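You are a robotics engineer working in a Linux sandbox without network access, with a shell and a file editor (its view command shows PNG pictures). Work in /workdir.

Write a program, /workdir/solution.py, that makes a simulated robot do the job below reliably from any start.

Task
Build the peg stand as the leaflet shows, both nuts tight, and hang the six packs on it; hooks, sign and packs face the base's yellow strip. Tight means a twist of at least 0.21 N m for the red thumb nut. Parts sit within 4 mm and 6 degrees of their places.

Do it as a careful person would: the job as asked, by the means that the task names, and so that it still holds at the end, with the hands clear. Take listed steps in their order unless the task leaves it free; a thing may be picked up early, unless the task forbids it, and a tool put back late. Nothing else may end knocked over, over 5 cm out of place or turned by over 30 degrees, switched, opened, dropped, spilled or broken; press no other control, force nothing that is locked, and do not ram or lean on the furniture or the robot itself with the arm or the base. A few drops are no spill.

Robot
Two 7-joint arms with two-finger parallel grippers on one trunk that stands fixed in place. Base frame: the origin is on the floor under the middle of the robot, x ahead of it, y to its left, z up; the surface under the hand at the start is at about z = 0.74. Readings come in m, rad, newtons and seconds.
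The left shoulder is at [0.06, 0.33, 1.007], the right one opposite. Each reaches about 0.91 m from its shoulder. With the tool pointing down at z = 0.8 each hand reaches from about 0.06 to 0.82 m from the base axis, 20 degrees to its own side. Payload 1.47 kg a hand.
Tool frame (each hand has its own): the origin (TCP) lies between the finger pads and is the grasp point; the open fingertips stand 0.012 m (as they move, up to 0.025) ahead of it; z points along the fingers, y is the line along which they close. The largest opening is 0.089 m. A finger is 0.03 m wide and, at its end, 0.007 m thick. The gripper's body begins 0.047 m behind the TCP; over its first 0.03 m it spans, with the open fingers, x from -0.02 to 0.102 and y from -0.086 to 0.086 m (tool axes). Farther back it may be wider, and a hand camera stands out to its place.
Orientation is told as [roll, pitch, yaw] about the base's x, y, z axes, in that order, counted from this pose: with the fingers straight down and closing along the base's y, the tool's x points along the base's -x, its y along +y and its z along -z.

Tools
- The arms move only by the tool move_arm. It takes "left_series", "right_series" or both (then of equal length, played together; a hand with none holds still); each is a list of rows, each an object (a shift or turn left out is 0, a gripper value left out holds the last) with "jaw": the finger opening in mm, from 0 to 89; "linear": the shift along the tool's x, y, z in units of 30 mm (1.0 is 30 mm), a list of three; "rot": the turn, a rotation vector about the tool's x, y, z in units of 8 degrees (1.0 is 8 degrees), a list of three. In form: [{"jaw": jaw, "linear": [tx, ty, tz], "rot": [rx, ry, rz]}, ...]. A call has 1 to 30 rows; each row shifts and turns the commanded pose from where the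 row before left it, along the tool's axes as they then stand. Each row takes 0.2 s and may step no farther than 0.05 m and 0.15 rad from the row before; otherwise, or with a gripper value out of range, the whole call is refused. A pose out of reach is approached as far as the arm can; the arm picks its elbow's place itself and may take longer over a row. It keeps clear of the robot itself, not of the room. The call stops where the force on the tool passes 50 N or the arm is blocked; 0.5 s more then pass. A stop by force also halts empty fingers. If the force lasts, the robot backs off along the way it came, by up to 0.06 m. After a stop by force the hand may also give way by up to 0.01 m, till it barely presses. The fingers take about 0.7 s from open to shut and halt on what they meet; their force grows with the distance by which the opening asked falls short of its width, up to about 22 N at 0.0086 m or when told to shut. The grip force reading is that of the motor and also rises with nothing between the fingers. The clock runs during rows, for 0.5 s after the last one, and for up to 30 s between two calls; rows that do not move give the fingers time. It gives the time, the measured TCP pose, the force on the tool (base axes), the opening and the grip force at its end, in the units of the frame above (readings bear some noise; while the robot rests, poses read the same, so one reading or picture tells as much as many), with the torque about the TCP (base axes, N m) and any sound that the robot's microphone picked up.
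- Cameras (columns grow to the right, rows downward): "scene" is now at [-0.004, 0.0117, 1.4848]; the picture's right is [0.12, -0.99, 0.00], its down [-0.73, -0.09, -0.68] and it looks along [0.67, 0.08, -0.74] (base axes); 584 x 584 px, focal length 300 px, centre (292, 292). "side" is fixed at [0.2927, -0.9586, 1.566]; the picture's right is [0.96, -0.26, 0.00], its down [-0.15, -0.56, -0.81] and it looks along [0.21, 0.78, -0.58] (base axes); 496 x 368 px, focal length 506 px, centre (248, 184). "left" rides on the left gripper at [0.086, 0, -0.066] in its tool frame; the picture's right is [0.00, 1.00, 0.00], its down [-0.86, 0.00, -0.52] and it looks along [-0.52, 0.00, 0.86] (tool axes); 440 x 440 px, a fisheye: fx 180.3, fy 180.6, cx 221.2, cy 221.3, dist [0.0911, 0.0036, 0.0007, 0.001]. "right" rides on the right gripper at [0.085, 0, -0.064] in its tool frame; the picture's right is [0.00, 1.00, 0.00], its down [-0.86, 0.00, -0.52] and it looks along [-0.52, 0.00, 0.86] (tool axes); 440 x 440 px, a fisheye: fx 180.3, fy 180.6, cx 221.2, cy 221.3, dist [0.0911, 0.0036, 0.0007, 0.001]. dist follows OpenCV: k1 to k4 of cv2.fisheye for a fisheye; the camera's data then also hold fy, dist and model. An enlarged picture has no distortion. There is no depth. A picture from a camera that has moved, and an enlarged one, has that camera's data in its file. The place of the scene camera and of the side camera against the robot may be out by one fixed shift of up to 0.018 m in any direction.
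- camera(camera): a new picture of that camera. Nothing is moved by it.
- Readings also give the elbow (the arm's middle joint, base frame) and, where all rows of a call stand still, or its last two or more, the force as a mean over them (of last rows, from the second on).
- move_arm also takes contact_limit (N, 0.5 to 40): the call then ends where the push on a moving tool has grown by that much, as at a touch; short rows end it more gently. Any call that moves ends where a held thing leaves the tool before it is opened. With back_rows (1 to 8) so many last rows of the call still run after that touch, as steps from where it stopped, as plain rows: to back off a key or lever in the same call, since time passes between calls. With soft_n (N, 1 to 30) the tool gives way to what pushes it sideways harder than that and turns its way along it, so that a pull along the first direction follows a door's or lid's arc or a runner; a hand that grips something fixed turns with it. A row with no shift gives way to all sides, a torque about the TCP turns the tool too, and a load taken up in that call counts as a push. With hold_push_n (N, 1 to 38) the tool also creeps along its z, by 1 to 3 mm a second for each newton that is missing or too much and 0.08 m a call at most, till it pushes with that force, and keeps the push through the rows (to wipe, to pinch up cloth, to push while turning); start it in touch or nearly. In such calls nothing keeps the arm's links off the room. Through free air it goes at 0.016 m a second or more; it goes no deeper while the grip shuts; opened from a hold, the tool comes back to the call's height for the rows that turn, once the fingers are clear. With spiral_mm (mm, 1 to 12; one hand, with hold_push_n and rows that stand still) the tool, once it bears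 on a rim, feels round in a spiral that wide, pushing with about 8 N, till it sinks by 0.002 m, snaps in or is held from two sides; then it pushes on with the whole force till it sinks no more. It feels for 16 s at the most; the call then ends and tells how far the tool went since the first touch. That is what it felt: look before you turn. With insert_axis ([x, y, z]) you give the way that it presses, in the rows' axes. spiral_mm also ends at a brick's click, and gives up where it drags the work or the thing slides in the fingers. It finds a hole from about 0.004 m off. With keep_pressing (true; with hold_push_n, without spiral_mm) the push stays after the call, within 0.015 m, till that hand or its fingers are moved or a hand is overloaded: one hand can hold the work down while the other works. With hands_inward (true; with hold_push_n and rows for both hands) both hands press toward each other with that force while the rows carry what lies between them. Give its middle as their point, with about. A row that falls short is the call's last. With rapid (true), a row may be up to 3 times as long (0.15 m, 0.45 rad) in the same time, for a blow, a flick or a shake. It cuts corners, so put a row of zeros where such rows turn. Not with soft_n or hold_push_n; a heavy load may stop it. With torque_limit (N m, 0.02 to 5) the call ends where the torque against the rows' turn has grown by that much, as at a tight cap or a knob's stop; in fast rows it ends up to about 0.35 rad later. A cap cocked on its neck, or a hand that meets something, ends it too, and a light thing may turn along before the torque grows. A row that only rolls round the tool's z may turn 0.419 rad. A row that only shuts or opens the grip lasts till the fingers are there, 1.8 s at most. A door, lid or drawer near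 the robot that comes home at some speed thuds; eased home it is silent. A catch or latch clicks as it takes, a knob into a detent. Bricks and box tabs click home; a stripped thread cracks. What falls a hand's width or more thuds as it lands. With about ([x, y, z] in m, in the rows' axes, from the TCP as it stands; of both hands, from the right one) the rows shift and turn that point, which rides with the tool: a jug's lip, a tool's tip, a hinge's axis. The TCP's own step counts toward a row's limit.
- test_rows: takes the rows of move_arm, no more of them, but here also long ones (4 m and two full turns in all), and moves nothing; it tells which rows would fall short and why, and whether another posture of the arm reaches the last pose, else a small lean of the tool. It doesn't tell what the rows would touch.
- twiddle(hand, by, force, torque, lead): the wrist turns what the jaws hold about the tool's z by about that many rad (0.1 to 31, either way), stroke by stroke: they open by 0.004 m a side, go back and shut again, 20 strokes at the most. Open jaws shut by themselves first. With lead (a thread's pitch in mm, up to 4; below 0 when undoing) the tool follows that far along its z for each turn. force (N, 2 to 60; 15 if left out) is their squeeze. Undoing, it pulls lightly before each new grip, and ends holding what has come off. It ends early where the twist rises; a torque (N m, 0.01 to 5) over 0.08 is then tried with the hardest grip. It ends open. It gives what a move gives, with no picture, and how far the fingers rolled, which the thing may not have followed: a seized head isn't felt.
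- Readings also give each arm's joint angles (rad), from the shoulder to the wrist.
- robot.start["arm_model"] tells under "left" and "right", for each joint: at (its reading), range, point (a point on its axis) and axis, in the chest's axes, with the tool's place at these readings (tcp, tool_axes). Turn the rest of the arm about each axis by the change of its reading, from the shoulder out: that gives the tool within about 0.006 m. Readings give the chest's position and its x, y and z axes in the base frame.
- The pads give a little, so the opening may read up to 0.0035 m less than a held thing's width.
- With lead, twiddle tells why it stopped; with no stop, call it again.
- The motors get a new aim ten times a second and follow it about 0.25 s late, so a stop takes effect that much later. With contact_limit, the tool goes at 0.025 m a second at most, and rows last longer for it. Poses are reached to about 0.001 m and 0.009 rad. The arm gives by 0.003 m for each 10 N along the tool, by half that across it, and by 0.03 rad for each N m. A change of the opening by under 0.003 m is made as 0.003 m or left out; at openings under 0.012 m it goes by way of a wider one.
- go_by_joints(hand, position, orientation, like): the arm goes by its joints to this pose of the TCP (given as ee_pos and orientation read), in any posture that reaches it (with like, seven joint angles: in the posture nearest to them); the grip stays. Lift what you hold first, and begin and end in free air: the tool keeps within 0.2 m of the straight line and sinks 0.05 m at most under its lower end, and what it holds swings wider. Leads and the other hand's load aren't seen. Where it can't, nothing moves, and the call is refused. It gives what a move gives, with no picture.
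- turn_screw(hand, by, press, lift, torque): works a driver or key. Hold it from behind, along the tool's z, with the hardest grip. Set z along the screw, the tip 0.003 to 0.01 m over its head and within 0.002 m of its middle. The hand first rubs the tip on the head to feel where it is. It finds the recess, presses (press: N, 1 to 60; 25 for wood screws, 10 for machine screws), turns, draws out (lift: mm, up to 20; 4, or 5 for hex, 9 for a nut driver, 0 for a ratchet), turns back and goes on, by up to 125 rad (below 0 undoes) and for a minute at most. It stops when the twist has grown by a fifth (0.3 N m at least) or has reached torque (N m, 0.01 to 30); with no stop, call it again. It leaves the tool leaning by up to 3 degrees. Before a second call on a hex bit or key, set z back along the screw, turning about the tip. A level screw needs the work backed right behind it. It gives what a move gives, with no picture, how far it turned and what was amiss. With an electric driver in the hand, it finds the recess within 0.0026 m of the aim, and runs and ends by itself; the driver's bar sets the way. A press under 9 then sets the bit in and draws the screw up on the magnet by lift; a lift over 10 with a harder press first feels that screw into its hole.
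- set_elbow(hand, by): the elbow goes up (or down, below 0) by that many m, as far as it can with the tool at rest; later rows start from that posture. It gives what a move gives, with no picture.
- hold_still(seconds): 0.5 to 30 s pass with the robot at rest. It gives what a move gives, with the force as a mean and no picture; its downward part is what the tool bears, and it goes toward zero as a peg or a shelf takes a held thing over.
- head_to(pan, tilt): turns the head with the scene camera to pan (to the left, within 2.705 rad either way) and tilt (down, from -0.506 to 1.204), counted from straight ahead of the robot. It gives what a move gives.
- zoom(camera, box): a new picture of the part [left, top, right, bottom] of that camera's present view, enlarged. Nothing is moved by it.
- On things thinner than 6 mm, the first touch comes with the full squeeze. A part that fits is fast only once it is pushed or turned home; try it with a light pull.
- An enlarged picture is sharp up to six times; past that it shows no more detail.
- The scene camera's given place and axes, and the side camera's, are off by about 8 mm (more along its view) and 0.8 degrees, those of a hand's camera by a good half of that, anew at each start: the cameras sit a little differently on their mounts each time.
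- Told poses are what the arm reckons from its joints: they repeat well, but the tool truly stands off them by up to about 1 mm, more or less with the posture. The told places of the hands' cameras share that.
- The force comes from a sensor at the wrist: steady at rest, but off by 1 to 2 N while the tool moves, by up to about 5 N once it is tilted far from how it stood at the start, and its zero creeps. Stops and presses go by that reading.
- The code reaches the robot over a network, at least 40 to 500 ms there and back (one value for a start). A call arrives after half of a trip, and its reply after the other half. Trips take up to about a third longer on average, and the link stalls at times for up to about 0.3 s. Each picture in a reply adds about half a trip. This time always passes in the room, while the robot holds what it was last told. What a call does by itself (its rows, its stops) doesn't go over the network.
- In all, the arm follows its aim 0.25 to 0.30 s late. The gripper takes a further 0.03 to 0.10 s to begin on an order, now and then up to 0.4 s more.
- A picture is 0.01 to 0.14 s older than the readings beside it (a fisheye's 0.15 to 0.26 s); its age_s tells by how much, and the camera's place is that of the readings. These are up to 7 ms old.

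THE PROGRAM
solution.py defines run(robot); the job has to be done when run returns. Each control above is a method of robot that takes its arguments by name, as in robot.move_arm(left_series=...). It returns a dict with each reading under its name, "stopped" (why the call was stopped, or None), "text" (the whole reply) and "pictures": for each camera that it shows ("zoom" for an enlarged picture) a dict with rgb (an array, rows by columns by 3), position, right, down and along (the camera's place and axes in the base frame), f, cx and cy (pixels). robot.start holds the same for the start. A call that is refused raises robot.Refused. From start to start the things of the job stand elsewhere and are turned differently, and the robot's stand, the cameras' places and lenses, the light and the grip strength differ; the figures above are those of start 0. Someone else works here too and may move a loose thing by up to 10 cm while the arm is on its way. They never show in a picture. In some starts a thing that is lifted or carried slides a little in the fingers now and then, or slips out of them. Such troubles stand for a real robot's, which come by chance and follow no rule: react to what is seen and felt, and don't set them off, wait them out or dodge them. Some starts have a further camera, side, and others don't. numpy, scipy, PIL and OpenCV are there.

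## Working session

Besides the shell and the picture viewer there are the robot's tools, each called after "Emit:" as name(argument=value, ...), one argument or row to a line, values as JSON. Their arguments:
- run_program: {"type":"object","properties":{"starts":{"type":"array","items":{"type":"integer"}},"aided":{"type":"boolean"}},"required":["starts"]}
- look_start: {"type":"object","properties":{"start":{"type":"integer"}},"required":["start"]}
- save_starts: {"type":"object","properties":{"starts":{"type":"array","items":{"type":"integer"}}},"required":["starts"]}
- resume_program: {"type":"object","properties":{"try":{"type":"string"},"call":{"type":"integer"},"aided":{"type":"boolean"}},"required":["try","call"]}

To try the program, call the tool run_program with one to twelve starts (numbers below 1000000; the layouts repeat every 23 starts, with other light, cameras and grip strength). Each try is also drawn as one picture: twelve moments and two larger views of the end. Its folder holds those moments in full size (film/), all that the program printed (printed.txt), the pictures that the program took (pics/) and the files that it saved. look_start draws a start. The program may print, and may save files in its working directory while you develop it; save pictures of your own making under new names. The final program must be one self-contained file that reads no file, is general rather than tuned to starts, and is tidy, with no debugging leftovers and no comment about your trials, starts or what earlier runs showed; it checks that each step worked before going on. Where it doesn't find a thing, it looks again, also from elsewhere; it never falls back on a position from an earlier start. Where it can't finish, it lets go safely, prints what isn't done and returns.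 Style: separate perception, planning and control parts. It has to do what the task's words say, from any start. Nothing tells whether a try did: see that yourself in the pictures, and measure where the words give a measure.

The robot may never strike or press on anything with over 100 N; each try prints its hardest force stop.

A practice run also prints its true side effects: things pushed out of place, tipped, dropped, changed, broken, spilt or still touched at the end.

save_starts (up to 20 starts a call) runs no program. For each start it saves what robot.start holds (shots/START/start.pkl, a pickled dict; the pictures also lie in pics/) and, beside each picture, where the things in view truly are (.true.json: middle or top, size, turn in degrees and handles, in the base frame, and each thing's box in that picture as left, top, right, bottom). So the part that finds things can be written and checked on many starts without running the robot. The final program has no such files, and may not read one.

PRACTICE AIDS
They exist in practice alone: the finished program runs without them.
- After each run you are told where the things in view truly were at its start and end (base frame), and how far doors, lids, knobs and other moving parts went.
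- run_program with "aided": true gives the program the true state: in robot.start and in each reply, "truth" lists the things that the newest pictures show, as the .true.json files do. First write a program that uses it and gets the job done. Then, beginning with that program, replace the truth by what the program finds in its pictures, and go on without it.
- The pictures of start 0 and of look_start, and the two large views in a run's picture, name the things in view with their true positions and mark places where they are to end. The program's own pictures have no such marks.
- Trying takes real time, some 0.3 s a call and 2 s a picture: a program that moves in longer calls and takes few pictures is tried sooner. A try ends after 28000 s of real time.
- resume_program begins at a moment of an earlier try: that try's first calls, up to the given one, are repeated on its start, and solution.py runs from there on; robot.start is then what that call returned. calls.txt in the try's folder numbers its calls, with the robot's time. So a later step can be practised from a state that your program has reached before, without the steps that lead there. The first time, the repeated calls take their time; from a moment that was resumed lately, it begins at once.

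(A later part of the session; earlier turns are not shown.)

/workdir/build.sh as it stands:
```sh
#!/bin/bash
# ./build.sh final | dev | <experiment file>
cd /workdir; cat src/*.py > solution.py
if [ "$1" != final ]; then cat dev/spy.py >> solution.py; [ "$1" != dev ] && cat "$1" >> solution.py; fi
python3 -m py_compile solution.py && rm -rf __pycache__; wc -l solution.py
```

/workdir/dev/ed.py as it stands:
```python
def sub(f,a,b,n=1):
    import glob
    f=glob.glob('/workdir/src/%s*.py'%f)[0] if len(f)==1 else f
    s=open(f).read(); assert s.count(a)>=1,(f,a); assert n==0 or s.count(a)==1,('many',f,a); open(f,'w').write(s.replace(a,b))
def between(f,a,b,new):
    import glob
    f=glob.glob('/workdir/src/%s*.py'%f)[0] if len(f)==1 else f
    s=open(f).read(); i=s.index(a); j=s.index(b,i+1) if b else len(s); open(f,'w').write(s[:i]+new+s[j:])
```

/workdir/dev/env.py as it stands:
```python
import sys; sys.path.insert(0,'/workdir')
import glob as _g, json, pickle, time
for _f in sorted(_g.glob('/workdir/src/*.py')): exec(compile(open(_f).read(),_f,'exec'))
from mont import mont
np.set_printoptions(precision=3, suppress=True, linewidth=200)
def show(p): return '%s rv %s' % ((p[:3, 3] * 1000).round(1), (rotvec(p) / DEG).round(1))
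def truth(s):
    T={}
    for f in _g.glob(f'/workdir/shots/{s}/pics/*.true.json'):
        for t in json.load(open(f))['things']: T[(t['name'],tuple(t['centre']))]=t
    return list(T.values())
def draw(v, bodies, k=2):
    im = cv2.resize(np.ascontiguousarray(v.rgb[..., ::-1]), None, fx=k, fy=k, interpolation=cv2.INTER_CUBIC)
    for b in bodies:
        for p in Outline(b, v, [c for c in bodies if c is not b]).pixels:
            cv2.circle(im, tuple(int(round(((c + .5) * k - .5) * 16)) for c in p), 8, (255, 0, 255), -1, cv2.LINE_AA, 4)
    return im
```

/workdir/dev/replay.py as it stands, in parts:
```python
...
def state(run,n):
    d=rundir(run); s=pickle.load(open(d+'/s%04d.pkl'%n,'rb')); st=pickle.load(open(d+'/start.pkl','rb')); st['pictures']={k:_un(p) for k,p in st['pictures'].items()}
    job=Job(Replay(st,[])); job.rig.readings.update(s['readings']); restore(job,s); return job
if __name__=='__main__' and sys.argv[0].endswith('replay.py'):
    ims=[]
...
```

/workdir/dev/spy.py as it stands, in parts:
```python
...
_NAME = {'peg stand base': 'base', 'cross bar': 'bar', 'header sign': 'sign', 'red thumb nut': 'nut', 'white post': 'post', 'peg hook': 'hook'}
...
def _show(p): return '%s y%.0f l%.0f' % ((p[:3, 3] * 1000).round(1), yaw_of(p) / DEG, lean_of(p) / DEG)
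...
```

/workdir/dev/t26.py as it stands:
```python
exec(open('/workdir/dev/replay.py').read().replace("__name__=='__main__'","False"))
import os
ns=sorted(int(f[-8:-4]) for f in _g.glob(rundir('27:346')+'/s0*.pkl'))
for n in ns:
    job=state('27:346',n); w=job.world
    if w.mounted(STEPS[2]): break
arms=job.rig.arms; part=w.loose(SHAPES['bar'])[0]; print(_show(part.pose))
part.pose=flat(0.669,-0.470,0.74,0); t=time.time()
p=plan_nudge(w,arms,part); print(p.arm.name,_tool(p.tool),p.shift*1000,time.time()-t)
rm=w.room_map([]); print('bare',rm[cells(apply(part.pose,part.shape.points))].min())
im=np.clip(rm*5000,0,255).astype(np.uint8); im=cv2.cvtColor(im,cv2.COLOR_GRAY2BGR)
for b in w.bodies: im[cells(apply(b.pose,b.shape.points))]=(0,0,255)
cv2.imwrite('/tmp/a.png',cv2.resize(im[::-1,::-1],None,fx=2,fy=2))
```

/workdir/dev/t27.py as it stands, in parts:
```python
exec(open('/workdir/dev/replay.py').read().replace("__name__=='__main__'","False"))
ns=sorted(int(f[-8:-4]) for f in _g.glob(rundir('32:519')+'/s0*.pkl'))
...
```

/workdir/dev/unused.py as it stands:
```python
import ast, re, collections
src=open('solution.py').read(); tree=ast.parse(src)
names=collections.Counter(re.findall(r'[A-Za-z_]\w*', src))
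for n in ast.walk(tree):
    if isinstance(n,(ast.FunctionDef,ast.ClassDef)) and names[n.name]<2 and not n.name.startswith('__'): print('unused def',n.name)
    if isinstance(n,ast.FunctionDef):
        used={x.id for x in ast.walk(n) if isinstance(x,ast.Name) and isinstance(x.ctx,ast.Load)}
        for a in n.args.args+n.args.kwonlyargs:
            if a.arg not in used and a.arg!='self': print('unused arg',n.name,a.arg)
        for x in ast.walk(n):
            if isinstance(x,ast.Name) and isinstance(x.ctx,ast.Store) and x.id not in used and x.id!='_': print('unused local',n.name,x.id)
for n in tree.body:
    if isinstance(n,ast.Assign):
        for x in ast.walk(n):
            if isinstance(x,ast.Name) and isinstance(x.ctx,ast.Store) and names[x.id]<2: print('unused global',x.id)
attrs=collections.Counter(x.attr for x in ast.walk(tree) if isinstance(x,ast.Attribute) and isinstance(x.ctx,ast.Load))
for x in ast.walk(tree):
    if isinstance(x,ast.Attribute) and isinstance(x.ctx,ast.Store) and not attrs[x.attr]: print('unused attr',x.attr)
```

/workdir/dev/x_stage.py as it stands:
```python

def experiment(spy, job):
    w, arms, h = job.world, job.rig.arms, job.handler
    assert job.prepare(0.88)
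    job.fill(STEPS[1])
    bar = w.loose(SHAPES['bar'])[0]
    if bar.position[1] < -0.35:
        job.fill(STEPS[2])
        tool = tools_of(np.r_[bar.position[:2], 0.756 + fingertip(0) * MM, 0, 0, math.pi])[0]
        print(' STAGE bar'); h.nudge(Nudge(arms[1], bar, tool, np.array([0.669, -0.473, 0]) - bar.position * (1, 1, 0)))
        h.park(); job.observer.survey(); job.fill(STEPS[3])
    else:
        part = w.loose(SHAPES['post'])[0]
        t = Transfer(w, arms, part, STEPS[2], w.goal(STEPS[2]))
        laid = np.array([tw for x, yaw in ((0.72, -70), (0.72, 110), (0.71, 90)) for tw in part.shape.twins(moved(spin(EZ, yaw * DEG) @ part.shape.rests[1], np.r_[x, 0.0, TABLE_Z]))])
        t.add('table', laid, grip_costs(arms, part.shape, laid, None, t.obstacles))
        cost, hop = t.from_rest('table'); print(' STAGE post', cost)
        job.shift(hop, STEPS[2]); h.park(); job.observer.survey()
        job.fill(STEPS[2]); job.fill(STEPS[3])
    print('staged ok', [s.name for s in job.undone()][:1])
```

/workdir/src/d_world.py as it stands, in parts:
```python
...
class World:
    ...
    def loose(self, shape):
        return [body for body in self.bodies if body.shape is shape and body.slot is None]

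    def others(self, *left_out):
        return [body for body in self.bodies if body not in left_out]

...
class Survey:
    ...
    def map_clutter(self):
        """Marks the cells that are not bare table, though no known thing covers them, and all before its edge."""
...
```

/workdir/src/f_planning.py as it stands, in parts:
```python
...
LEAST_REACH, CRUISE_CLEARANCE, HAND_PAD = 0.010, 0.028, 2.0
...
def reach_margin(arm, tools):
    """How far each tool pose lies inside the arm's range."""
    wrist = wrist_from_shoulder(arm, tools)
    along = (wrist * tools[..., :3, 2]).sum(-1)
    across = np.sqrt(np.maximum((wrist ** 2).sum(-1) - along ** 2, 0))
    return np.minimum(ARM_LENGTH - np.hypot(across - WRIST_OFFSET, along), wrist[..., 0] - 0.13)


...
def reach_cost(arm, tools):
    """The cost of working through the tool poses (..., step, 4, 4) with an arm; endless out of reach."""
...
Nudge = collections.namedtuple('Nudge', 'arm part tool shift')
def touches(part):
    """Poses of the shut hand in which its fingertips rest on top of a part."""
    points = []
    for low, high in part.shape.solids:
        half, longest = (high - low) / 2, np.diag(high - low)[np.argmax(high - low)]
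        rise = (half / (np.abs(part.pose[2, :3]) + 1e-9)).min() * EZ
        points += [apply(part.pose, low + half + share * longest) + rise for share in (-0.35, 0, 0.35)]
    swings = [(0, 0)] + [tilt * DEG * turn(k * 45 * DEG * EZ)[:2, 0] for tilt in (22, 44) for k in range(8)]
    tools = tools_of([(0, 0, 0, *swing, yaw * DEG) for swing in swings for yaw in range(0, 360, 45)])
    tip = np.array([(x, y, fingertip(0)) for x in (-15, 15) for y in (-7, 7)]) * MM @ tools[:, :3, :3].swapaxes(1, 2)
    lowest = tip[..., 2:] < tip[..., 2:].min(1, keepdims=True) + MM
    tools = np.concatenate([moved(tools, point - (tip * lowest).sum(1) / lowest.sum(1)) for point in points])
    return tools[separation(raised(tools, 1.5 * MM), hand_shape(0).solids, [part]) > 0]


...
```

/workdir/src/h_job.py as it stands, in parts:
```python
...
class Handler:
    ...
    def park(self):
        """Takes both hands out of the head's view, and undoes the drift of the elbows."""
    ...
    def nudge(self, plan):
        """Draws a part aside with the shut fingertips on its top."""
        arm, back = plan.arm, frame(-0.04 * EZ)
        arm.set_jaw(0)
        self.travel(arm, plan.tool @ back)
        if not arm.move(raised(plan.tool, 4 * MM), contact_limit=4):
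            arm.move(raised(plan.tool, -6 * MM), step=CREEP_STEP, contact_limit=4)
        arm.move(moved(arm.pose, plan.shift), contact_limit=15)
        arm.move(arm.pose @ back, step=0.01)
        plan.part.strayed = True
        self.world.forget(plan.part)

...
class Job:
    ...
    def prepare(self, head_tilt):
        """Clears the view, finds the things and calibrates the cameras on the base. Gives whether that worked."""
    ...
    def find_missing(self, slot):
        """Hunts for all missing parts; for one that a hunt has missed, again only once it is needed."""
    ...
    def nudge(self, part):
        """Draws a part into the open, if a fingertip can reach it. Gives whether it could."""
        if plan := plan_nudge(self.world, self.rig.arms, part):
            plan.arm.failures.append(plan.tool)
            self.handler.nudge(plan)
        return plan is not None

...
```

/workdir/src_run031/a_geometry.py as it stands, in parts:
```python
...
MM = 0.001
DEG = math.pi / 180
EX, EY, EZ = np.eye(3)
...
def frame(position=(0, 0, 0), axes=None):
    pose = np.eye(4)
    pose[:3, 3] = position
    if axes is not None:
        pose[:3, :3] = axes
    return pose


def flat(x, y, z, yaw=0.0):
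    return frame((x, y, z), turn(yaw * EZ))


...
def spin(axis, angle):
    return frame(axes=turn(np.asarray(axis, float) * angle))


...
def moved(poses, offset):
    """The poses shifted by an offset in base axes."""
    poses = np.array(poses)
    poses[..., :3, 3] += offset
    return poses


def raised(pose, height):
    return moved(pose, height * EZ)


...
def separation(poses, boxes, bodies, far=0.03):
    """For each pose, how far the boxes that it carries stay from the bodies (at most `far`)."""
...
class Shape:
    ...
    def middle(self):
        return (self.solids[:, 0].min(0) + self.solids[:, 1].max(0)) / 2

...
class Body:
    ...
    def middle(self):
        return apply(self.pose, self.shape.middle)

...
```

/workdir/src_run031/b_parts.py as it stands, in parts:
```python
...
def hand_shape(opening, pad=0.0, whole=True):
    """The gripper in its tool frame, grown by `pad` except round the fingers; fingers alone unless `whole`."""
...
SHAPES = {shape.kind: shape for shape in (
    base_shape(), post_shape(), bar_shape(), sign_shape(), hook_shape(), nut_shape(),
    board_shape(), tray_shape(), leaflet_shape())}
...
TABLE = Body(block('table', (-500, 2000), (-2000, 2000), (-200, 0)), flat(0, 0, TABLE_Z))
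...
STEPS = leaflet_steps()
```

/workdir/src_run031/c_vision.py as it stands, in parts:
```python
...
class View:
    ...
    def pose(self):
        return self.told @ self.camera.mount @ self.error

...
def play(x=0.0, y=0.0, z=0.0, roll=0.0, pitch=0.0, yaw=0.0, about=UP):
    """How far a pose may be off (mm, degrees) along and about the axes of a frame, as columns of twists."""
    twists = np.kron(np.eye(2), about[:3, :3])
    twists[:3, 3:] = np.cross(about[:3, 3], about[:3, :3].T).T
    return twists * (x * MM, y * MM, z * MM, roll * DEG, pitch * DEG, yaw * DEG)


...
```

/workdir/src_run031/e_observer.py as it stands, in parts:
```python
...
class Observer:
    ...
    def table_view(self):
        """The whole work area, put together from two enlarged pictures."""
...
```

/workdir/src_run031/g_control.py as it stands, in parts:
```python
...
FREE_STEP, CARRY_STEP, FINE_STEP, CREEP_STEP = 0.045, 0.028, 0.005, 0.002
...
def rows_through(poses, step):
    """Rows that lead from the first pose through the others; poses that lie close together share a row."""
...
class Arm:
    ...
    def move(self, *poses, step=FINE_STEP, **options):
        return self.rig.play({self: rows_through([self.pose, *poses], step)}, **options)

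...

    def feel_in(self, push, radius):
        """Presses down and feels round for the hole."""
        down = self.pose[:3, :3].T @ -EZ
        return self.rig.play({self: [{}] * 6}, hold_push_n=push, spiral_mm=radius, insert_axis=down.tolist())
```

```bash
cd /workdir && sed -n '/== right post  #174/,/MISHAP/p' runs/033_start519/log.txt | sed 's/J\[[^]]*\]//' | cut -c1-170; sed -n '/== right post  #208/,/== cross/p' runs/033_start519/log.txt | sed 's/J\[[^]]*\]//' | cut -c1-170; echo; for f in $(grep -l NUDGE runs/0[12]*/log.txt); do echo $f; grep -A40 NUDGE $f | grep -E "NUDGE|conta=15|conta=4.*TOUCH|study" | sed 's/J\[[^]]*\]//' | cut -c1-150 | head -8; done
```

```text
== right post  #174 313s cpu 51s
 HOP left post [751. -85. 748.] y-99 l90 -> [519.6 103.3 750. ] y177 l0 slot grip [ 23.    0.  114.4] y0 t58 w16 c1.4 cpu 51
   #175 315s L 1 jaw24  [ 466.7  564.8 1067.1] y-40 t0 F[0.  0.  0.1] w24.0   
   #177 320s L 19  [707.4  31.8 807.5] y-70 t32 F[-0.3 -2.2  0.1] w24.0   
 o0177 inspect 0.1s   post e[ 1.3 -1.7 -0.6] a-39 t90/90
   #180 321s L 1  [709.3  30.1 807.7] y-71 t32 F[-0.2 -1.7 -0.1] w24.0   
   #181 323s L 8 conta=6 [713.1  20.2 769.7] y-71 t32 F[-0.1 -1.9 -0.1] w24.0   
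   #182 324s L 1 conta=6 [713.5  19.2 770.9] y-70 t33 F[-0.2 -2.  -0.3] w24.0   
   #183 324s L 1 conta=6 [712.2  20.  770.7] y-70 t32 F[ 0.  -1.5 -0.3] w24.0   
   #184 325s L 1 conta=6 [713.4  20.6 769.5] y-71 t32 F[ 0.1 -1.7  0. ] w24.0   
   #185 326s L 1 jaw0  [713.5  20.8 769.8] y-71 t33 F[-0.3 -1.4  0.9] w16.0   
   #186 328s L 4  [713.4  20.6 804.3] y-71 t33 F[-0.1 -1.7 -0.9] w16.0   
   #188 332s L 23  [545.7  85.  945.7] y-157 t48 F[-0.3 -2.9 -0.6] w0.0  row 19: the held thing left the tool heard=thud
right post: the post slipped
 MISHAP #188 Mishap('the post slipped')
== right post  #208 375s cpu 61s
 HOP left post [682.2 -30.2 748.8] y171 l90 -> [519.6 103.3 750. ] y177 l0 slot grip [ 23.    0.  114.4] y180 t58 w16 c1.4 cpu 62
   #209 378s L 1 jaw24  [ 466.5  564.7 1068.7] y-40 t0 F[-0.2 -0.2 -0.1] w24.0   
   #211 384s L 30  [649.2 188.4 860.9] y129 t26 F[-0.3 -0.8  0.1] w24.0   
   #212 387s L 8  [694.1  94.1 809. ] y81 t32 F[-0.3 -1.5 -0.2] w24.0   
 o0212 inspect 0.1s   post e[-0.2 -0.1  0.7] a8 t89/90
   #214 389s L 8 conta=6 [695.7  83.  771.6] y81 t32 F[ 0.  -1.4  0. ] w24.0   
   #215 390s L 1 conta=6 [694.8  82.4 772.8] y82 t31 F[ 0.  -1.3 -0.2] w24.0   
   #216 391s L 1 conta=6 [694.9  82.6 771.2] y82 t31 F[ 0.  -1.4 -0.3] w24.0   
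   #217 391s L 1 conta=6 [695.7  82.9 771.9] y81 t32 F[-0.5 -1.4 -0.6] w24.0   
   #218 392s L 1 jaw0  [695.6  82.9 772. ] y81 t32 F[-0.5 -1.5 -0.3] w16.0   
   #219 394s L 4  [695.4  82.8 807. ] y81 t32 F[-0.1 -1.4 -1.2] w16.0   
   #221 399s L 21  [496.8 104.3 921. ] y-3 t58 F[-0.3 -2.9 -1.5] w16.0   
   #222 400s L 3 conta=4 [496.2 104.5 908. ] y-3 t58 F[-0.4 -3.  -1.8] w16.0   
 o0222 align 0.4s slid[ 0.1 -0.1 -0. ]/0  post e[ 0.1  0.3 -1. ] a0 t0/0; base e[ 0.5  0.1 -0. ] a-0 t0/0
   #226 402s L 2 conta=4 [496.  103.3 901.6] y-2 t58 F[-0.2 -3.1 -1.6] w16.0   
   #227 404s L 7 conta=4 [496.1 103.6 867.8] y-2 t58 F[ 0.  -3.6 -1.3] w16.0   
   #228 405s L 6 conta=4 [496.2 103.9 863.9] y-2 t58 F[-0.4 -3.8 -0.9] w16.0  row 4: TOUCH 
   #229 406s L 1 jaw24  [496.3 103.9 864.1] y-2 t58 F[-0.5 -3.3 -0.8] w24.0   
   #230 409s L 9  [453.  105.9 942.1] y-2 t58 F[-0.3 -3.2 -0.7] w24.0   
 o0230 seen_in 0.1s right post m0.93 off[0.2 0.4 0.2]/0 sits  post e[-0.4 -0.1  0.7] a-3 t0/0
   #234 414s L 16  [ 466.8  566.  1064.2] y90 t0 F[-0.1 -0.2 -0.2] w24.0   
   #235 416s L go_by_joints posit=[0.4669319397786862, 0.5650999999999999, 1.0669] orien=[0.0, 0.0, 1.5707963267948963] like=[-0.5235987755982987, 0.0, 0.0, 1.8, 0.0, 1.4
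 o0235 survey 0.9s   
== cross bar  #237 416s cpu 64s

runs/025_start300/log.txt
 NUDGE right pink [ 581.  -241.5  744. ] y-87 l1 [ 580.1 -240.7  876.2] y90 t0 [25.  0.  0.]
   #448 1046s R 5 conta=4 [ 580.2 -240.1  875.9] y90 t0 F[ 0.  -0.3  1.1] w0.0  row 5: TOUCH 
   #449 1048s R 6 conta=15 [ 604.9 -239.4  875.8] y90 t1 F[-0.1  0.3  2.2] w0.0   
 o0467 study 8.7s pink at [ 655.2 -260.3  743.6]: True  pink e[-1.3 -1.   0.7] a0 t0/0
 NUDGE right pink [ 526.5 -338.1  744. ] y-81 l0 [ 526.1 -338.1  876.2] y45 t0 [25.  0.  0.]
   #475 1116s R 6 conta=4 [ 526.4 -337.   876.4] y45 t0 F[-0.3 -0.5  0.7] w0.0  row 6: TOUCH 
   #476 1118s R 5 conta=15 [ 550.7 -336.3  876.3] y45 t0 F[-0.2  0.3  2.3] w0.0   
 o0493 study 8.6s pink at [ 595.9 -365.2  743.8]: True  pink e[-0.7 -1.4  0.3] a0 t0/0
runs/025_start301/log.txt
 NUDGE left pink [558.5  80.6 803.7] y3 l1 [545.6  73.4 940.2] y135 t22 [ -0. -80.   0.]
   #1963 4139s L 16 conta=15 [545.3  -6.5 934.6] y135 t22 F[ 0.7 -1.8  0.9] w0.0   
 o1980 study 7.9s pink at [610.    1.4 804.2]: False lack ['pink'] 
 o1993 study 7.8s pink at [657.3  89.  750. ]: False lack ['pink'] 
runs/025_start305/log.txt
 NUDGE right green [538.   68.1 789.2] y-163 l95 [584.6 -22.  814.5] y180 t44 [ 40.  -69.3   0. ]
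   #785 1577s R 16 conta=15 [624.9 -92.3 808.1] y-180 t44 F[-1.3 -1.2 -0.1] w0.0   
 o0802 study 7.6s green at [611.9 -54.6 765.3]: False lack ['green'] 
 o0822 study 6.6s green at [606.5   0.6 740. ]: False lack ['green'] 
 o0835 study 5.9s green at [594.3  75.9 740. ]: False lack ['green'] 
runs/025_start307/log.txt
 NUDGE left green [611.8  52.8 789.2] y-89 l3 [606.6  80.1 925.4] y180 t44 [ 0. 80.  0.]
   #673 1466s L 17 conta=15 [607.8 159.6 918.4] y-180 t44 F[-0.2 -0.5 -0.4] w0.0   
 o0690 study 8.3s green at [663.6 143.  787.7]: False lack ['green'] 
 o0703 study 6.4s green at [779.   57.5 740. ]: False lack ['green'] 
 o0716 study 6.9s green at [594.5  44.7 910. ]: False lack ['green'] 
 o0735 study 7.4s green at [748.6  -6.9 740. ]: False lack ['green'] 
runs/026_start331/log.txt
 NUDGE left green [530.2 209.2 802.2] y-77 l2 [526.2 208.8 934.4] y45 t0 [-25.   43.3   0. ]
   #849 1941s L 6 conta=4 [526.3 209.  938.4] y45 t0 F[ 1.5 -1.1  0.7] w0.0  row 4: TOUCH 
   #850 1945s L 11 conta=15 [501.7 252.2 937.8] y45 t0 F[ 1.8 -1.3 -0.1] w0.0   
 o0867 study 6.3s green at [547.9 274.3 801.2]: False lack ['green'] 
 o0879 study 6.4s green at [639.3 255.7 740. ]: False lack ['green'] 
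 o0891 study 6.4s green at [501.5 200.6 898. ]: False lack ['green'] 
 o0904 study 6.3s green at [533.1 189.5 750. ]: False lack ['green'] 
runs/028_start417/log.txt
 NUDGE left hook [625.8 346.6 754.1] y-143 l171 [647.8 317.7 799.9] y45 t0 [ 21.7 -12.5   0. ]
   #318 573s L 5 conta=4 [648.  318.3 801.6] y45 t0 F[ 0.6  0.  -0.4] w0.0  row 4: TOUCH 
   #319 575s L 6 conta=15 [669.3 305.3 803.6] y45 t0 F[-2.5  1.2  3.8] w0.0   
 o0337 study 5.4s hook at [678.  317.8 753.4]: True  hook e[-0.9  1.8 -1.5] a-1 t172/171
 NUDGE left hook [635.7 341.8 754.8] y-144 l172 [656.8 311.9 800.1] y45 t0 [ 21.7 -12.5   0. ]
   #346 636s L 6 conta=4 [657.  312.2 801.8] y45 t0 F[ 0.4  0.5 -0.5] w0.0  row 4: TOUCH 
   #347 638s L 6 conta=15 [678.7 299.8 802.9] y45 t0 F[-0.1  0.5  2.2] w0.0   
 o0364 study 5.8s hook at [687.6 312.7 753.1]: True  hook e[-0.6  2.1 -1.3] a-0 t170/170
```

```bash
cd /workdir && python3 - <<'E'
exec(open('dev/ed.py').read())
sub('h',"""        arm.move(moved(arm.pose, plan.shift), contact_limit=15)
""","""        arm.wipe(plan.shift, 6)
""")
sub('g',"""    def feel_in(self, push, radius):
        \"\"\"Presses down and feels round for the hole.\"\"\"
        down = self.pose[:3, :3].T @ -EZ
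        return self.rig.play({self: [{}] * 6}, hold_push_n=push, spiral_mm=radius, insert_axis=down.tolist())
""","""    def press(self, rows, push, **options):
        \"\"\"Plays rows while the tool keeps pushing straight down.\"\"\"
        down = self.pose[:3, :3].T @ -EZ
        return self.rig.play({self: rows}, hold_push_n=push, insert_axis=down.tolist(), **options)

    def feel_in(self, push, radius):
        \"\"\"Presses down and feels round for the hole.\"\"\"
        return self.press([{}] * 6, push, spiral_mm=radius)

    def wipe(self, shift, push):
        \"\"\"Presses down and moves sideways.\"\"\"
        return self.press([{}] * 4 + rows_through([self.pose, moved(self.pose, shift)], FINE_STEP), push)
""")
E
cat > dev/x_nudge.py <<'E'

def experiment(spy, job):
    w, arms, h = job.world, job.rig.arms, job.handler
    assert job.prepare(0.88); job.observer.map_clutter()
    def true(kind, near):
        spy.truth = []; job.observer.table_view()
        t = min((t for t in spy.truth if _NAME.get(t['name']) == kind), key=lambda t: np.linalg.norm(near - t['centre'])); return np.array(t['centre']), t['yaw'], t['tilt']
    job.find_missing(STEPS[1])
    for kind, tilt, shift in (('bar', 0, (0.025, 0)), ('bar', 22, (-0.025, 0)), ('bar', 44, (0, 0.04)), ('nut', 0, (0, -0.025)), ('nut', 22, (0.025, 0)), ('sign', 0, (0, 0.03))):
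        part = min(w.loose(SHAPES[kind]), key=lambda b: b.middle[0]); before = true(kind, part.middle)
        tools = touches(part); tools = tools[separation(tools, hand_shape(0, HAND_PAD).solids, w.others(part) + [TABLE]) > 2 * MM]
        arm = arms[0 if part.middle[1] > 0 else 1]
        cost = reach_cost(arm, tools[:, None]) + 0.3 * np.abs(np.arccos(-tools[:, 2, 2]) / DEG - tilt) + 30 * np.linalg.norm((tools[:, :3, 3] + 0.024 * tools[:, :3, 2] - part.middle)[:, :2], axis=1)
        h.nudge(Nudge(arm, part, tools[cost.argmin()], np.r_[shift, 0])); h.park(); after = true(kind, part.middle)
        print(' RESULT', kind, tilt, shift, (after[0] - before[0]) * 1000, after[1] - before[1], after[2])
        part.pose = frame(after[0]) @ spin(EZ, (after[1] - before[1]) * DEG) @ frame(-before[0]) @ part.pose; w.bodies.append(part); w.last_seen.clear()
E
./build.sh dev/x_nudge.py
```

```text
2891 solution.py
```

Emit:
run_program(
  starts=[519],
  aided=true,
)

```text
start 519: the program ran to its end; ended at 247 s after 141 calls; force stops 0; side effects: none; picture: runs/034_start519/film.png
truly, at the start (base frame, m): peg stand base middle [0.691, -0.026, 0.762], turned 86.0 degrees; white post middle [0.783, 0.296, 0.842], turned -89.0 degrees; white post middle [0.784, 0.206, 0.842], turned -89.0 degrees; cross bar middle [0.429, -0.085, 0.748], turned -88.0 degrees; header sign middle [0.562, -0.031, 0.766], turned -95.0 degrees; peg hook middle [0.673, 0.31, 0.775], turned -89.0 degrees; green hand wipes pack middle [0.584, -0.259, 0.798], turned -125.0 degrees; green hand wipes pack middle [0.635, -0.409, 0.798], turned -130.0 degrees; peg hook middle [0.673, 0.25, 0.775], turned -89.0 degrees; pink face wipes pack middle [0.53, -0.332, 0.798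], turned -125.0 degrees; pink face wipes pack middle [0.636, -0.298, 0.798], turned -130.0 degrees; peg hook middle [0.674, 0.19, 0.775], turned -89.0 degrees; blue lens wipes pack middle [0.688, -0.337, 0.798], turned -125.0 degrees; blue lens wipes pack middle [0.582, -0.37, 0.798], turned -130.0 degrees; red thumb nut middle [0.659, 0.414, 0.748], turned 14.0 degrees; red thumb nut middle [0.46, 0.232, 0.748], turned -172.0 degrees
truly, at the end (base frame, m): peg stand base middle [0.691, -0.026, 0.762], turned 86.0 degrees; white post middle [0.783, 0.296, 0.842], turned -89.0 degrees; white post middle [0.784, 0.206, 0.842], turned -89.0 degrees; cross bar middle [0.436, -0.044, 0.748], turned -99.0 degrees; header sign middle [0.564, -0.002, 0.766], turned -95.0 degrees; peg hook middle [0.673, 0.31, 0.775], turned -89.0 degrees; green hand wipes pack middle [0.584, -0.259, 0.798], turned -125.0 degrees; green hand wipes pack middle [0.635, -0.409, 0.798], turned -130.0 degrees; peg hook middle [0.673, 0.25, 0.775], turned -89.0 degrees; pink face wipes pack middle [0.53, -0.332, 0.798], turned -125.0 degrees; pink face wipes pack middle [0.636, -0.298, 0.798], turned -130.0 degrees; peg hook middle [0.674, 0.19, 0.775], turned -89.0 degrees; blue lens wipes pack middle [0.688, -0.337, 0.798], turned -125.0 degrees; blue lens wipes pack middle [0.582, -0.37, 0.798], turned -130.0 degrees; red thumb nut middle [0.659, 0.414, 0.748], turned 14.0 degrees; red thumb nut middle [0.486, 0.209, 0.748], turned -173.0 degrees
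```

```bash
cd /workdir; cat runs/034_start519/printed.txt; grep -E "RESULT|NUDGE|hold_|TOUCH|Trace|Error" runs/034_start519/log.txt | sed 's/J\[[^]]*\]//' | cut -c1-170
```

```text
 NUDGE right bar [428.8 -85.2 740. ] y92 l0 [428.8 -85.2 780.2] y90 t0 [25.  0.  0.]
   #68 141s R 6 conta=4 [429.2 -85.1 780.1] y90 t0 F[-0.3  0.1  0.5] w0.0  row 5: TOUCH 
   #69 144s R 10 hold_=6 [455.3 -84.2 780. ] y90 t0 F[-1.7  0.4  7.1] w0.0   
 RESULT bar 0 (0.025, 0) [27.  1.  0.] -4.0 0
 NUDGE right bar [455.8 -84.1 740. ] y88 l0 [455.2 -91.8 784. ] y90 t22 [-25.   0.   0.]
   #81 160s R 5 conta=4 [455.8 -91.7 784. ] y90 t22 F[-1.9 -1.6  6.1] w0.0  row 4: TOUCH 
   #82 162s R 10 hold_=6 [433.1 -91.5 783.9] y90 t22 F[1.9 0.4 4.1] w0.0   
 RESULT bar 22 (-0.025, 0) [-21.   0.   0.] -8.0 0
 NUDGE right bar [434.7 -84.1 740. ] y80 l0 [445.  -71.8 784.1] y-90 t44 [ 0. 40.  0.]
   #95 183s R 5 conta=4 [444.9 -71.7 783.3] y-90 t44 F[-0.1  0.6  0.3] w0.0  row 5: TOUCH 
   #96 186s R 13 hold_=6 [444.8 -31.8 783.4] y-90 t44 F[-0.5  0.2  5. ] w0.0   
 RESULT bar 44 (0, 0.04) [ 1. 40.  0.] 1.0 0
 NUDGE left nut [459.8 231.9 740.2] y-45 l0 [459.8 231.9 780.4] y45 t0 [  0. -25.   0.]
   #109 205s L 6 conta=4 [459.5 231.9 780.2] y45 t0 F[-0.1 -0.2  0. ] w0.0  row 5: TOUCH 
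   #110 208s L 10 hold_=6 [460.4 207.9 780.4] y45 t0 F[-0.2  2.2  6.3] w0.0   
 RESULT nut 0 (0, -0.025) [  1. -23.   0.] -1.0 0
 NUDGE left nut [460.8 208.9 740.2] y-46 l0 [454.4 215.5 781.3] y45 t22 [25.  0.  0.]
   #122 220s L 6 conta=4 [454.8 215.3 780. ] y45 t22 F[-0.3 -1.4  0.3] w0.0  row 6: TOUCH 
   #123 223s L 10 hold_=6 [479.8 215.8 780.1] y45 t22 F[-3.2 -1.1  8.3] w0.0   
 RESULT nut 22 (0.025, 0) [25.  0.  0.] 0.0 0
 NUDGE right sign [562.1 -30.6 740. ] y-95 l0 [562.1 -30.6 817.2] y90 t0 [ 0. 30.  0.]
   #135 238s R 6 conta=4 [562.6 -30.4 817. ] y90 t0 F[-0.4  0.4  0.7] w0.0  row 6: TOUCH 
   #136 240s R 10 hold_=6 [564.1  -1.3 817. ] y90 t0 F[-0.8 -1.2  5.8] w0.0   
 RESULT sign 0 (0, 0.03) [ 2. 29.  0.] 0.0 0
```

```bash
cd /workdir && python3 - <<'E'
exec(open('dev/ed.py').read())
sub('h',"""        if not arm.move(raised(plan.tool, 4 * MM), contact_limit=4):
            arm.move(raised(plan.tool, -6 * MM), step=CREEP_STEP, contact_limit=4)
        arm.wipe(plan.shift, 6)
""","""        if (arm.move(raised(plan.tool, 4 * MM), contact_limit=4)
                or arm.move(raised(plan.tool, -6 * MM), step=CREEP_STEP, contact_limit=4)):
            arm.wipe(plan.shift, 6)
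""")
E
sed -i 's/\[0.669, -0.473, 0\]/[0.669, -0.471, 0]/' dev/x_stage.py; ./build.sh dev/x_stage.py
```

```text
2895 solution.py
```

Emit:
run_program(
  starts=[507],
  aided=true,
)

```text
start 507: the program ran to its end; ended at 1062 s after 481 calls; force stops 0; side effects: none; picture: runs/035_start507/film.png
truly, at the start (base frame, m): peg stand base middle [0.679, 0.015, 0.762], turned 106.0 degrees; white post middle [0.714, 0.407, 0.842], turned -90.0 degrees; white post middle [0.714, 0.317, 0.842], turned -90.0 degrees; cross bar middle [0.479, 0.026, 0.748], turned -90.0 degrees; header sign middle [0.538, 0.069, 0.766], turned -90.0 degrees; peg hook middle [0.604, 0.422, 0.775], turned -90.0 degrees; green hand wipes pack middle [0.515, -0.247, 0.798], turned -81.0 degrees; green hand wipes pack middle [0.654, -0.321, 0.798], turned -86.0 degrees; peg hook middle [0.604, 0.362, 0.775], turned -90.0 degrees; pink face wipes pack middle [0.525, -0.336, 0.798], turned -81.0 degrees; pink face wipes pack middle [0.579, -0.239, 0.798], turned -86.0 degrees; peg hook middle [0.604, 0.302, 0.775], turned -90.0 degrees; blue lens wipes pack middle [0.644, -0.232, 0.798], turned -81.0 degrees; blue lens wipes pack middle [0.59, -0.329, 0.798], turned -86.0 degrees; red thumb nut middle [0.505, 0.345, 0.76], turned 96.0 degrees; red thumb nut middle [0.525, 0.446, 0.76], turned -86.0 degrees
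truly, at the end (base frame, m): peg stand base middle [0.516, -0.006, 0.762], turned 101.0 degrees; white post middle [0.501, -0.141, 0.84], turned -79.0 degrees; white post middle [0.452, 0.114, 0.84], turned -79.0 degrees; cross bar middle [0.478, -0.014, 0.903], turned -79.0 degrees; header sign middle [0.565, 0.22, 0.766], turned 180.0 degrees; peg hook middle [0.604, 0.422, 0.775], turned -90.0 degrees; green hand wipes pack middle [0.515, -0.247, 0.798], turned -81.0 degrees; green hand wipes pack middle [0.654, -0.321, 0.798], turned -86.0 degrees; peg hook middle [0.604, 0.362, 0.775], turned -90.0 degrees; pink face wipes pack middle [0.525, -0.336, 0.798], turned -81.0 degrees; pink face wipes pack middle [0.579, -0.239, 0.798], turned -86.0 degrees; peg hook middle [0.604, 0.302, 0.775], turned -90.0 degrees; blue lens wipes pack middle [0.644, -0.232, 0.798], turned -81.0 degrees; blue lens wipes pack middle [0.59, -0.329, 0.798], turned -86.0 degrees; red thumb nut middle [0.505, 0.345, 0.76], turned 96.0 degrees; red thumb nut middle [0.524, 0.446, 0.76], turned -86.0 degrees
```

```bash
cd /workdir && sed -n '/STAGE/,$p' runs/035_start507/log.txt | grep -E "STAGE|MISHAP #|BUG|NUDGE|HOP|study|inspect|staged|hold_|TOUCH|^==" | sed 's/J\[[^]]*\]//' | cut -c1-170
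```

```text
 STAGE bar
 NUDGE right bar [ 580. -440.  740.] y180 l0 [ 580.  -440.   780.2] y180 t0 [ 89. -31.   0.]
   #219 472s R 6 conta=4 [ 580.5 -439.   780.3] y-180 t0 F[-0.1  0.   0.2] w0.0  row 5: TOUCH 
   #220 478s R 23 hold_=6 [ 670.1 -470.   780.2] y-180 t0 F[-2.5  1.1  6.4] w0.0   
 o0237 study 7.4s bar at [ 651.7 -486.1  740. ]: True  bar e[-0.5  0.1  0.2] a-0 t1/0
== cross bar  #239 524s cpu 75s
 HOP right bar [ 669.5 -472.1  740.3] y180 l1 -> [476.6 -14.2 895. ] y101 l0 slot grip [ 0.   0.  26.8] y0 t0 w25 c0.0 cpu 75
 o0242 inspect 0.2s   bar e[-1.6 -0.3 -0. ] a-0 t1/0
   #247 534s R 6 conta=6 [ 670.2 -470.2  795. ] y-180 t2 F[-0.3  0.7  2.8] w40.1  row 3: TOUCH 
 MISHAP #247 Mishap('the right hand was stopped')
 o0265 study 7.4s bar at [ 676.  -477.7  739.7]: True  bar e[-0.6  0.4  0.2] a-0 t0/0
== cross bar  #267 585s cpu 84s
 HOP right bar [ 669.4 -471.7  740.2] y180 l0 -> [476.6 -14.2 895. ] y101 l0 slot grip [ 0.   0.  26.8] y180 t0 w25 c0.0 cpu 84
 o0270 inspect 0.2s   bar e[-2.1  0.3  0.6] a-0 t0/0
   #275 595s R 6 conta=6 [ 669.3 -471.7  795.8] y-0 t0 F[0.6 0.8 1.7] w40.1  row 3: TOUCH 
 MISHAP #275 Mishap('the right hand was stopped')
 o0293 study 7.5s bar at [ 675.4 -477.1  740.5]: True  bar e[-0.4  0.8 -0.2] a-0 t0/0
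== cross bar  #295 649s cpu 94s
 NUDGE right bar [ 669.6 -471.2  740.1] y180 l0 [ 665.  -462.2  784.3] y180 t22 [ 0. 25.  0.]
   #300 668s R 5 conta=4 [ 664.8 -461.9  783.4] y-180 t22 F[-0.1  0.2 -0.1] w0.0  row 5: TOUCH 
   #301 671s R 10 hold_=6 [ 664.1 -437.   777.1] y-180 t22 F[ 0.5  0.2 -0.7] w0.0   
 o0318 study 8.0s bar at [ 671.3 -524.9  740. ]: True  bar e[-0.1  0.3  0.2] a-0 t1/0
== cross bar  #320 718s cpu 110s
 HOP right bar [ 671.9 -468.9  740.3] y-179 l1 -> [476.6 -14.2 895. ] y101 l0 slot grip [-3.7  0.  29. ] y0 t10 w25 c0.4 cpu 110
 o0323 inspect 0.2s   bar e[-1.6 -0.4 -0. ] a-0 t1/0
   #328 729s R 8 conta=6 [ 676.4 -468.5  787.3] y-179 t10 F[-0.6  1.6  1. ] w40.1  row 7: TOUCH 
 MISHAP #328 Mishap('the right hand was stopped')
 o0346 study 8.0s bar at [ 678.1 -474.9  739.7]: True  bar e[-0.5  0.3  0.1] a-0 t1/0
== cross bar  #348 779s cpu 120s
 HOP right bar [ 671.5 -468.8  740.2] y1 l1 -> [476.6 -14.2 895. ] y-79 l0 slot grip [-3.7  0.  29. ] y180 t10 w25 c0.4 cpu 120
 o0351 inspect 0.2s   bar e[-1.4 -0.5 -0.2] a-0 t1/0
   #356 790s R 8 conta=6 [ 665.2 -468.2  787.9] y-179 t10 F[-0.2  1.3  0.2] w39.4  row 6: TOUCH 
 MISHAP #356 Mishap('the right hand was stopped')
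 o0374 study 7.2s bar at [ 678.2 -474.8  739.7]: True  bar e[-0.6  0.4  0.3] a-0 t0/0
== cross bar  #376 839s cpu 130s
 NUDGE right bar [ 671.4 -468.6  740.4] y-179 l0 [ 658.8 -460.1  780.4] y45 t0 [ 0. 25.  0.]
   #381 856s R 6 conta=4 [ 658.9 -459.2  780.4] y45 t0 F[ 0.7 -0.1 -0.5] w0.0  row 5: TOUCH 
   #382 859s R 9 hold_=6 [ 660.5 -438.   780.2] y45 t0 F[ 0.8 -2.8  5.9] w0.0   
 o0399 study 7.7s bar at [ 699.  -577.5  740. ]: False lack ['bar'] 
 o0411 study 8.3s bar at [ 679.2 -474.   740. ]: True  bar e[-0.2  0.5  0.2] a-1 t1/0
== cross bar  #413 945s cpu 154s
 HOP right bar [ 672.8 -450.6  740.4] y174 l1 -> [476.6 -14.2 895. ] y101 l0 slot grip [ 0.   0.  26.8] y0 t0 w25 c0.0 cpu 154
 o0416 inspect 0.2s   bar e[-1.1 -0.  -0. ] a-0 t1/0
 MISHAP #427 Mishap('the bar slipped')
 o0444 study 7.4s bar at [ 697.  -578.6  742. ]: True  bar e[-0.1  0.4  0.7] a-0 t0/0
== cross bar  #446 1010s cpu 164s
 HOP right bar [ 675.9 -449.6  740.7] y175 l0 -> [476.6 -14.2 895. ] y101 l0 slot grip [ 0.   0.  26.8] y0 t0 w25 c0.0 cpu 164
 o0449 inspect 0.2s   bar e[-2.3  0.   0.3] a-0 t0/0
   #473 1050s R 7 conta=3 [477.3 -11.9 922.2] y101 t1 F[ 0.3  0.2 -0.6] w24.8  row 6: TOUCH 
staged ok ['hook for the green packs']
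```

```bash
cd /workdir && python3 - <<'E'
exec(open('dev/ed.py').read())
sub('f',"""    \"\"\"Poses of the shut hand in which its fingertips rest on top of a part.\"\"\"
    points = []
    for low, high in part.shape.solids:
""","""    \"\"\"Poses of the shut hand in which its fingertips rest on top of one of a part's main pieces.\"\"\"
    points, volumes = [], np.ptp(part.shape.solids, axis=1).prod(1)
    for low, high in part.shape.solids[volumes > 0.15 * volumes.max()]:
""")
E
python3 dev/t26.py; awk 'length>120' src/*.py; python3 dev/unused.py; timeout 500 python3 dev/t18.py hook,nut,post 1 12 2>&1 | tail -22 | cut -c1-170; ./build.sh dev
```

```text
[ 614.2 -440.   743.3] y180 l0
right [ 669.  -467.4  781.1] y180 t22 [ 0. 25.  0.] 1.2948462963104248
bare 0.012499999
unused def restore
unused local run Job
unused local run Job
unused arg experiment spy
unused attr stdout
unused attr job
unused attr job
   nudge hook 0 28:416 323 [637.  102.1 767. ] y-59 l0 take inf clear 28
   nudge hook 1 26:332 176 [713.3  90.3 760. ] y-143 l90 take inf clear 16
   nudge hook 3 27:367 285 [620.1 -81.7 760. ] y-76 l90 take inf clear 30
   nudge hook 1 28:417 174 [624.9 112.1 760. ] y-167 l90 take inf clear 8
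   nudge hook 2 28:417 366 [710.7 169.2 742. ] y74 l180 take inf clear 16
   NONE hook 0 27:367 235 [707.8 -52.7 757. ] y180 l0 take inf clear 30
   nudge post 1 27:346 172 [579.5 249.5 748. ] y1 l90 take inf clear 13
('hook', 0) {'nudge': 1, 'hop': 1, 'NONE': 1} costs [11] t 11
('hook', 1) {'nudge': 2, 'hop': 1} costs [0] t 7
('hook', 2) {'hop': 2, 'nudge': 1} costs [15, 24] t 11
('hook', 3) {'nudge': 1, 'hop': 2} costs [11, 11] t 11
('nut', 0) {'hop': 4} costs [0, 6, 0, 4] t 7
('nut', 1) {'hop': 4} costs [7, 7, 7, 10] t 15
('nut', 2) {'hop': 4} costs [14, 14, 15, 14] t 13
('post', 0) {'hop': 6} costs [0, 0, 0, 0, 0, 0] t 0
('post', 1) {'hop': 5, 'nudge': 1} costs [11, 0, 10, 0, 9] t 2
2875 solution.py
```

```bash
cd /workdir && cat > dev/t28.py <<'E'
exec(open('/workdir/dev/replay.py').read().replace("__name__=='__main__'","False"))
job=state('27:367',235); w=job.world; arms=job.rig.arms
print([(b.kind,_show(b.pose)) for b in w.bodies if b.kind in ('base','bar','leaflet','board','tray','sign')])
part=w.loose(SHAPES['hook'])[0]; part.pose=flat(0.7078,-0.0527,0.757,math.pi)
others=w.others(part)+[TABLE]; tools=touches(part); print(len(tools)); hand=hand_shape(0,HAND_PAD).solids
for way in (0,-0.02,-0.04):
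    tools=tools[separation(tools@frame(way*EZ),hand,others)>MM]; print(way,len(tools))
print([ (a.name, np.isfinite(reach_cost(a,tools[:,None])).sum(), reach_margin(a,tools).max() if len(tools) else None) for a in arms])
E
python3 dev/t28.py
```

```text
[('base', '[607.7 -27.5 740. ] y-91 l0'), ('board', '[572.1 252.  740. ] y-92 l0'), ('tray', '[ 605.5 -341.6  740. ] y121 l0'), ('leaflet', '[789.5  98.6 740. ] y-93 l30'), ('bar', '[649.  -28.2 895. ] y-91 l0'), ('sign', '[496.2 -37.4 740. ] y-90 l0')]
654
0 95
-0.02 91
-0.04 89
[('left', np.int64(0), np.float64(-0.0330721288346606)), ('right', np.int64(0), np.float64(-0.015803858256503767))]
```

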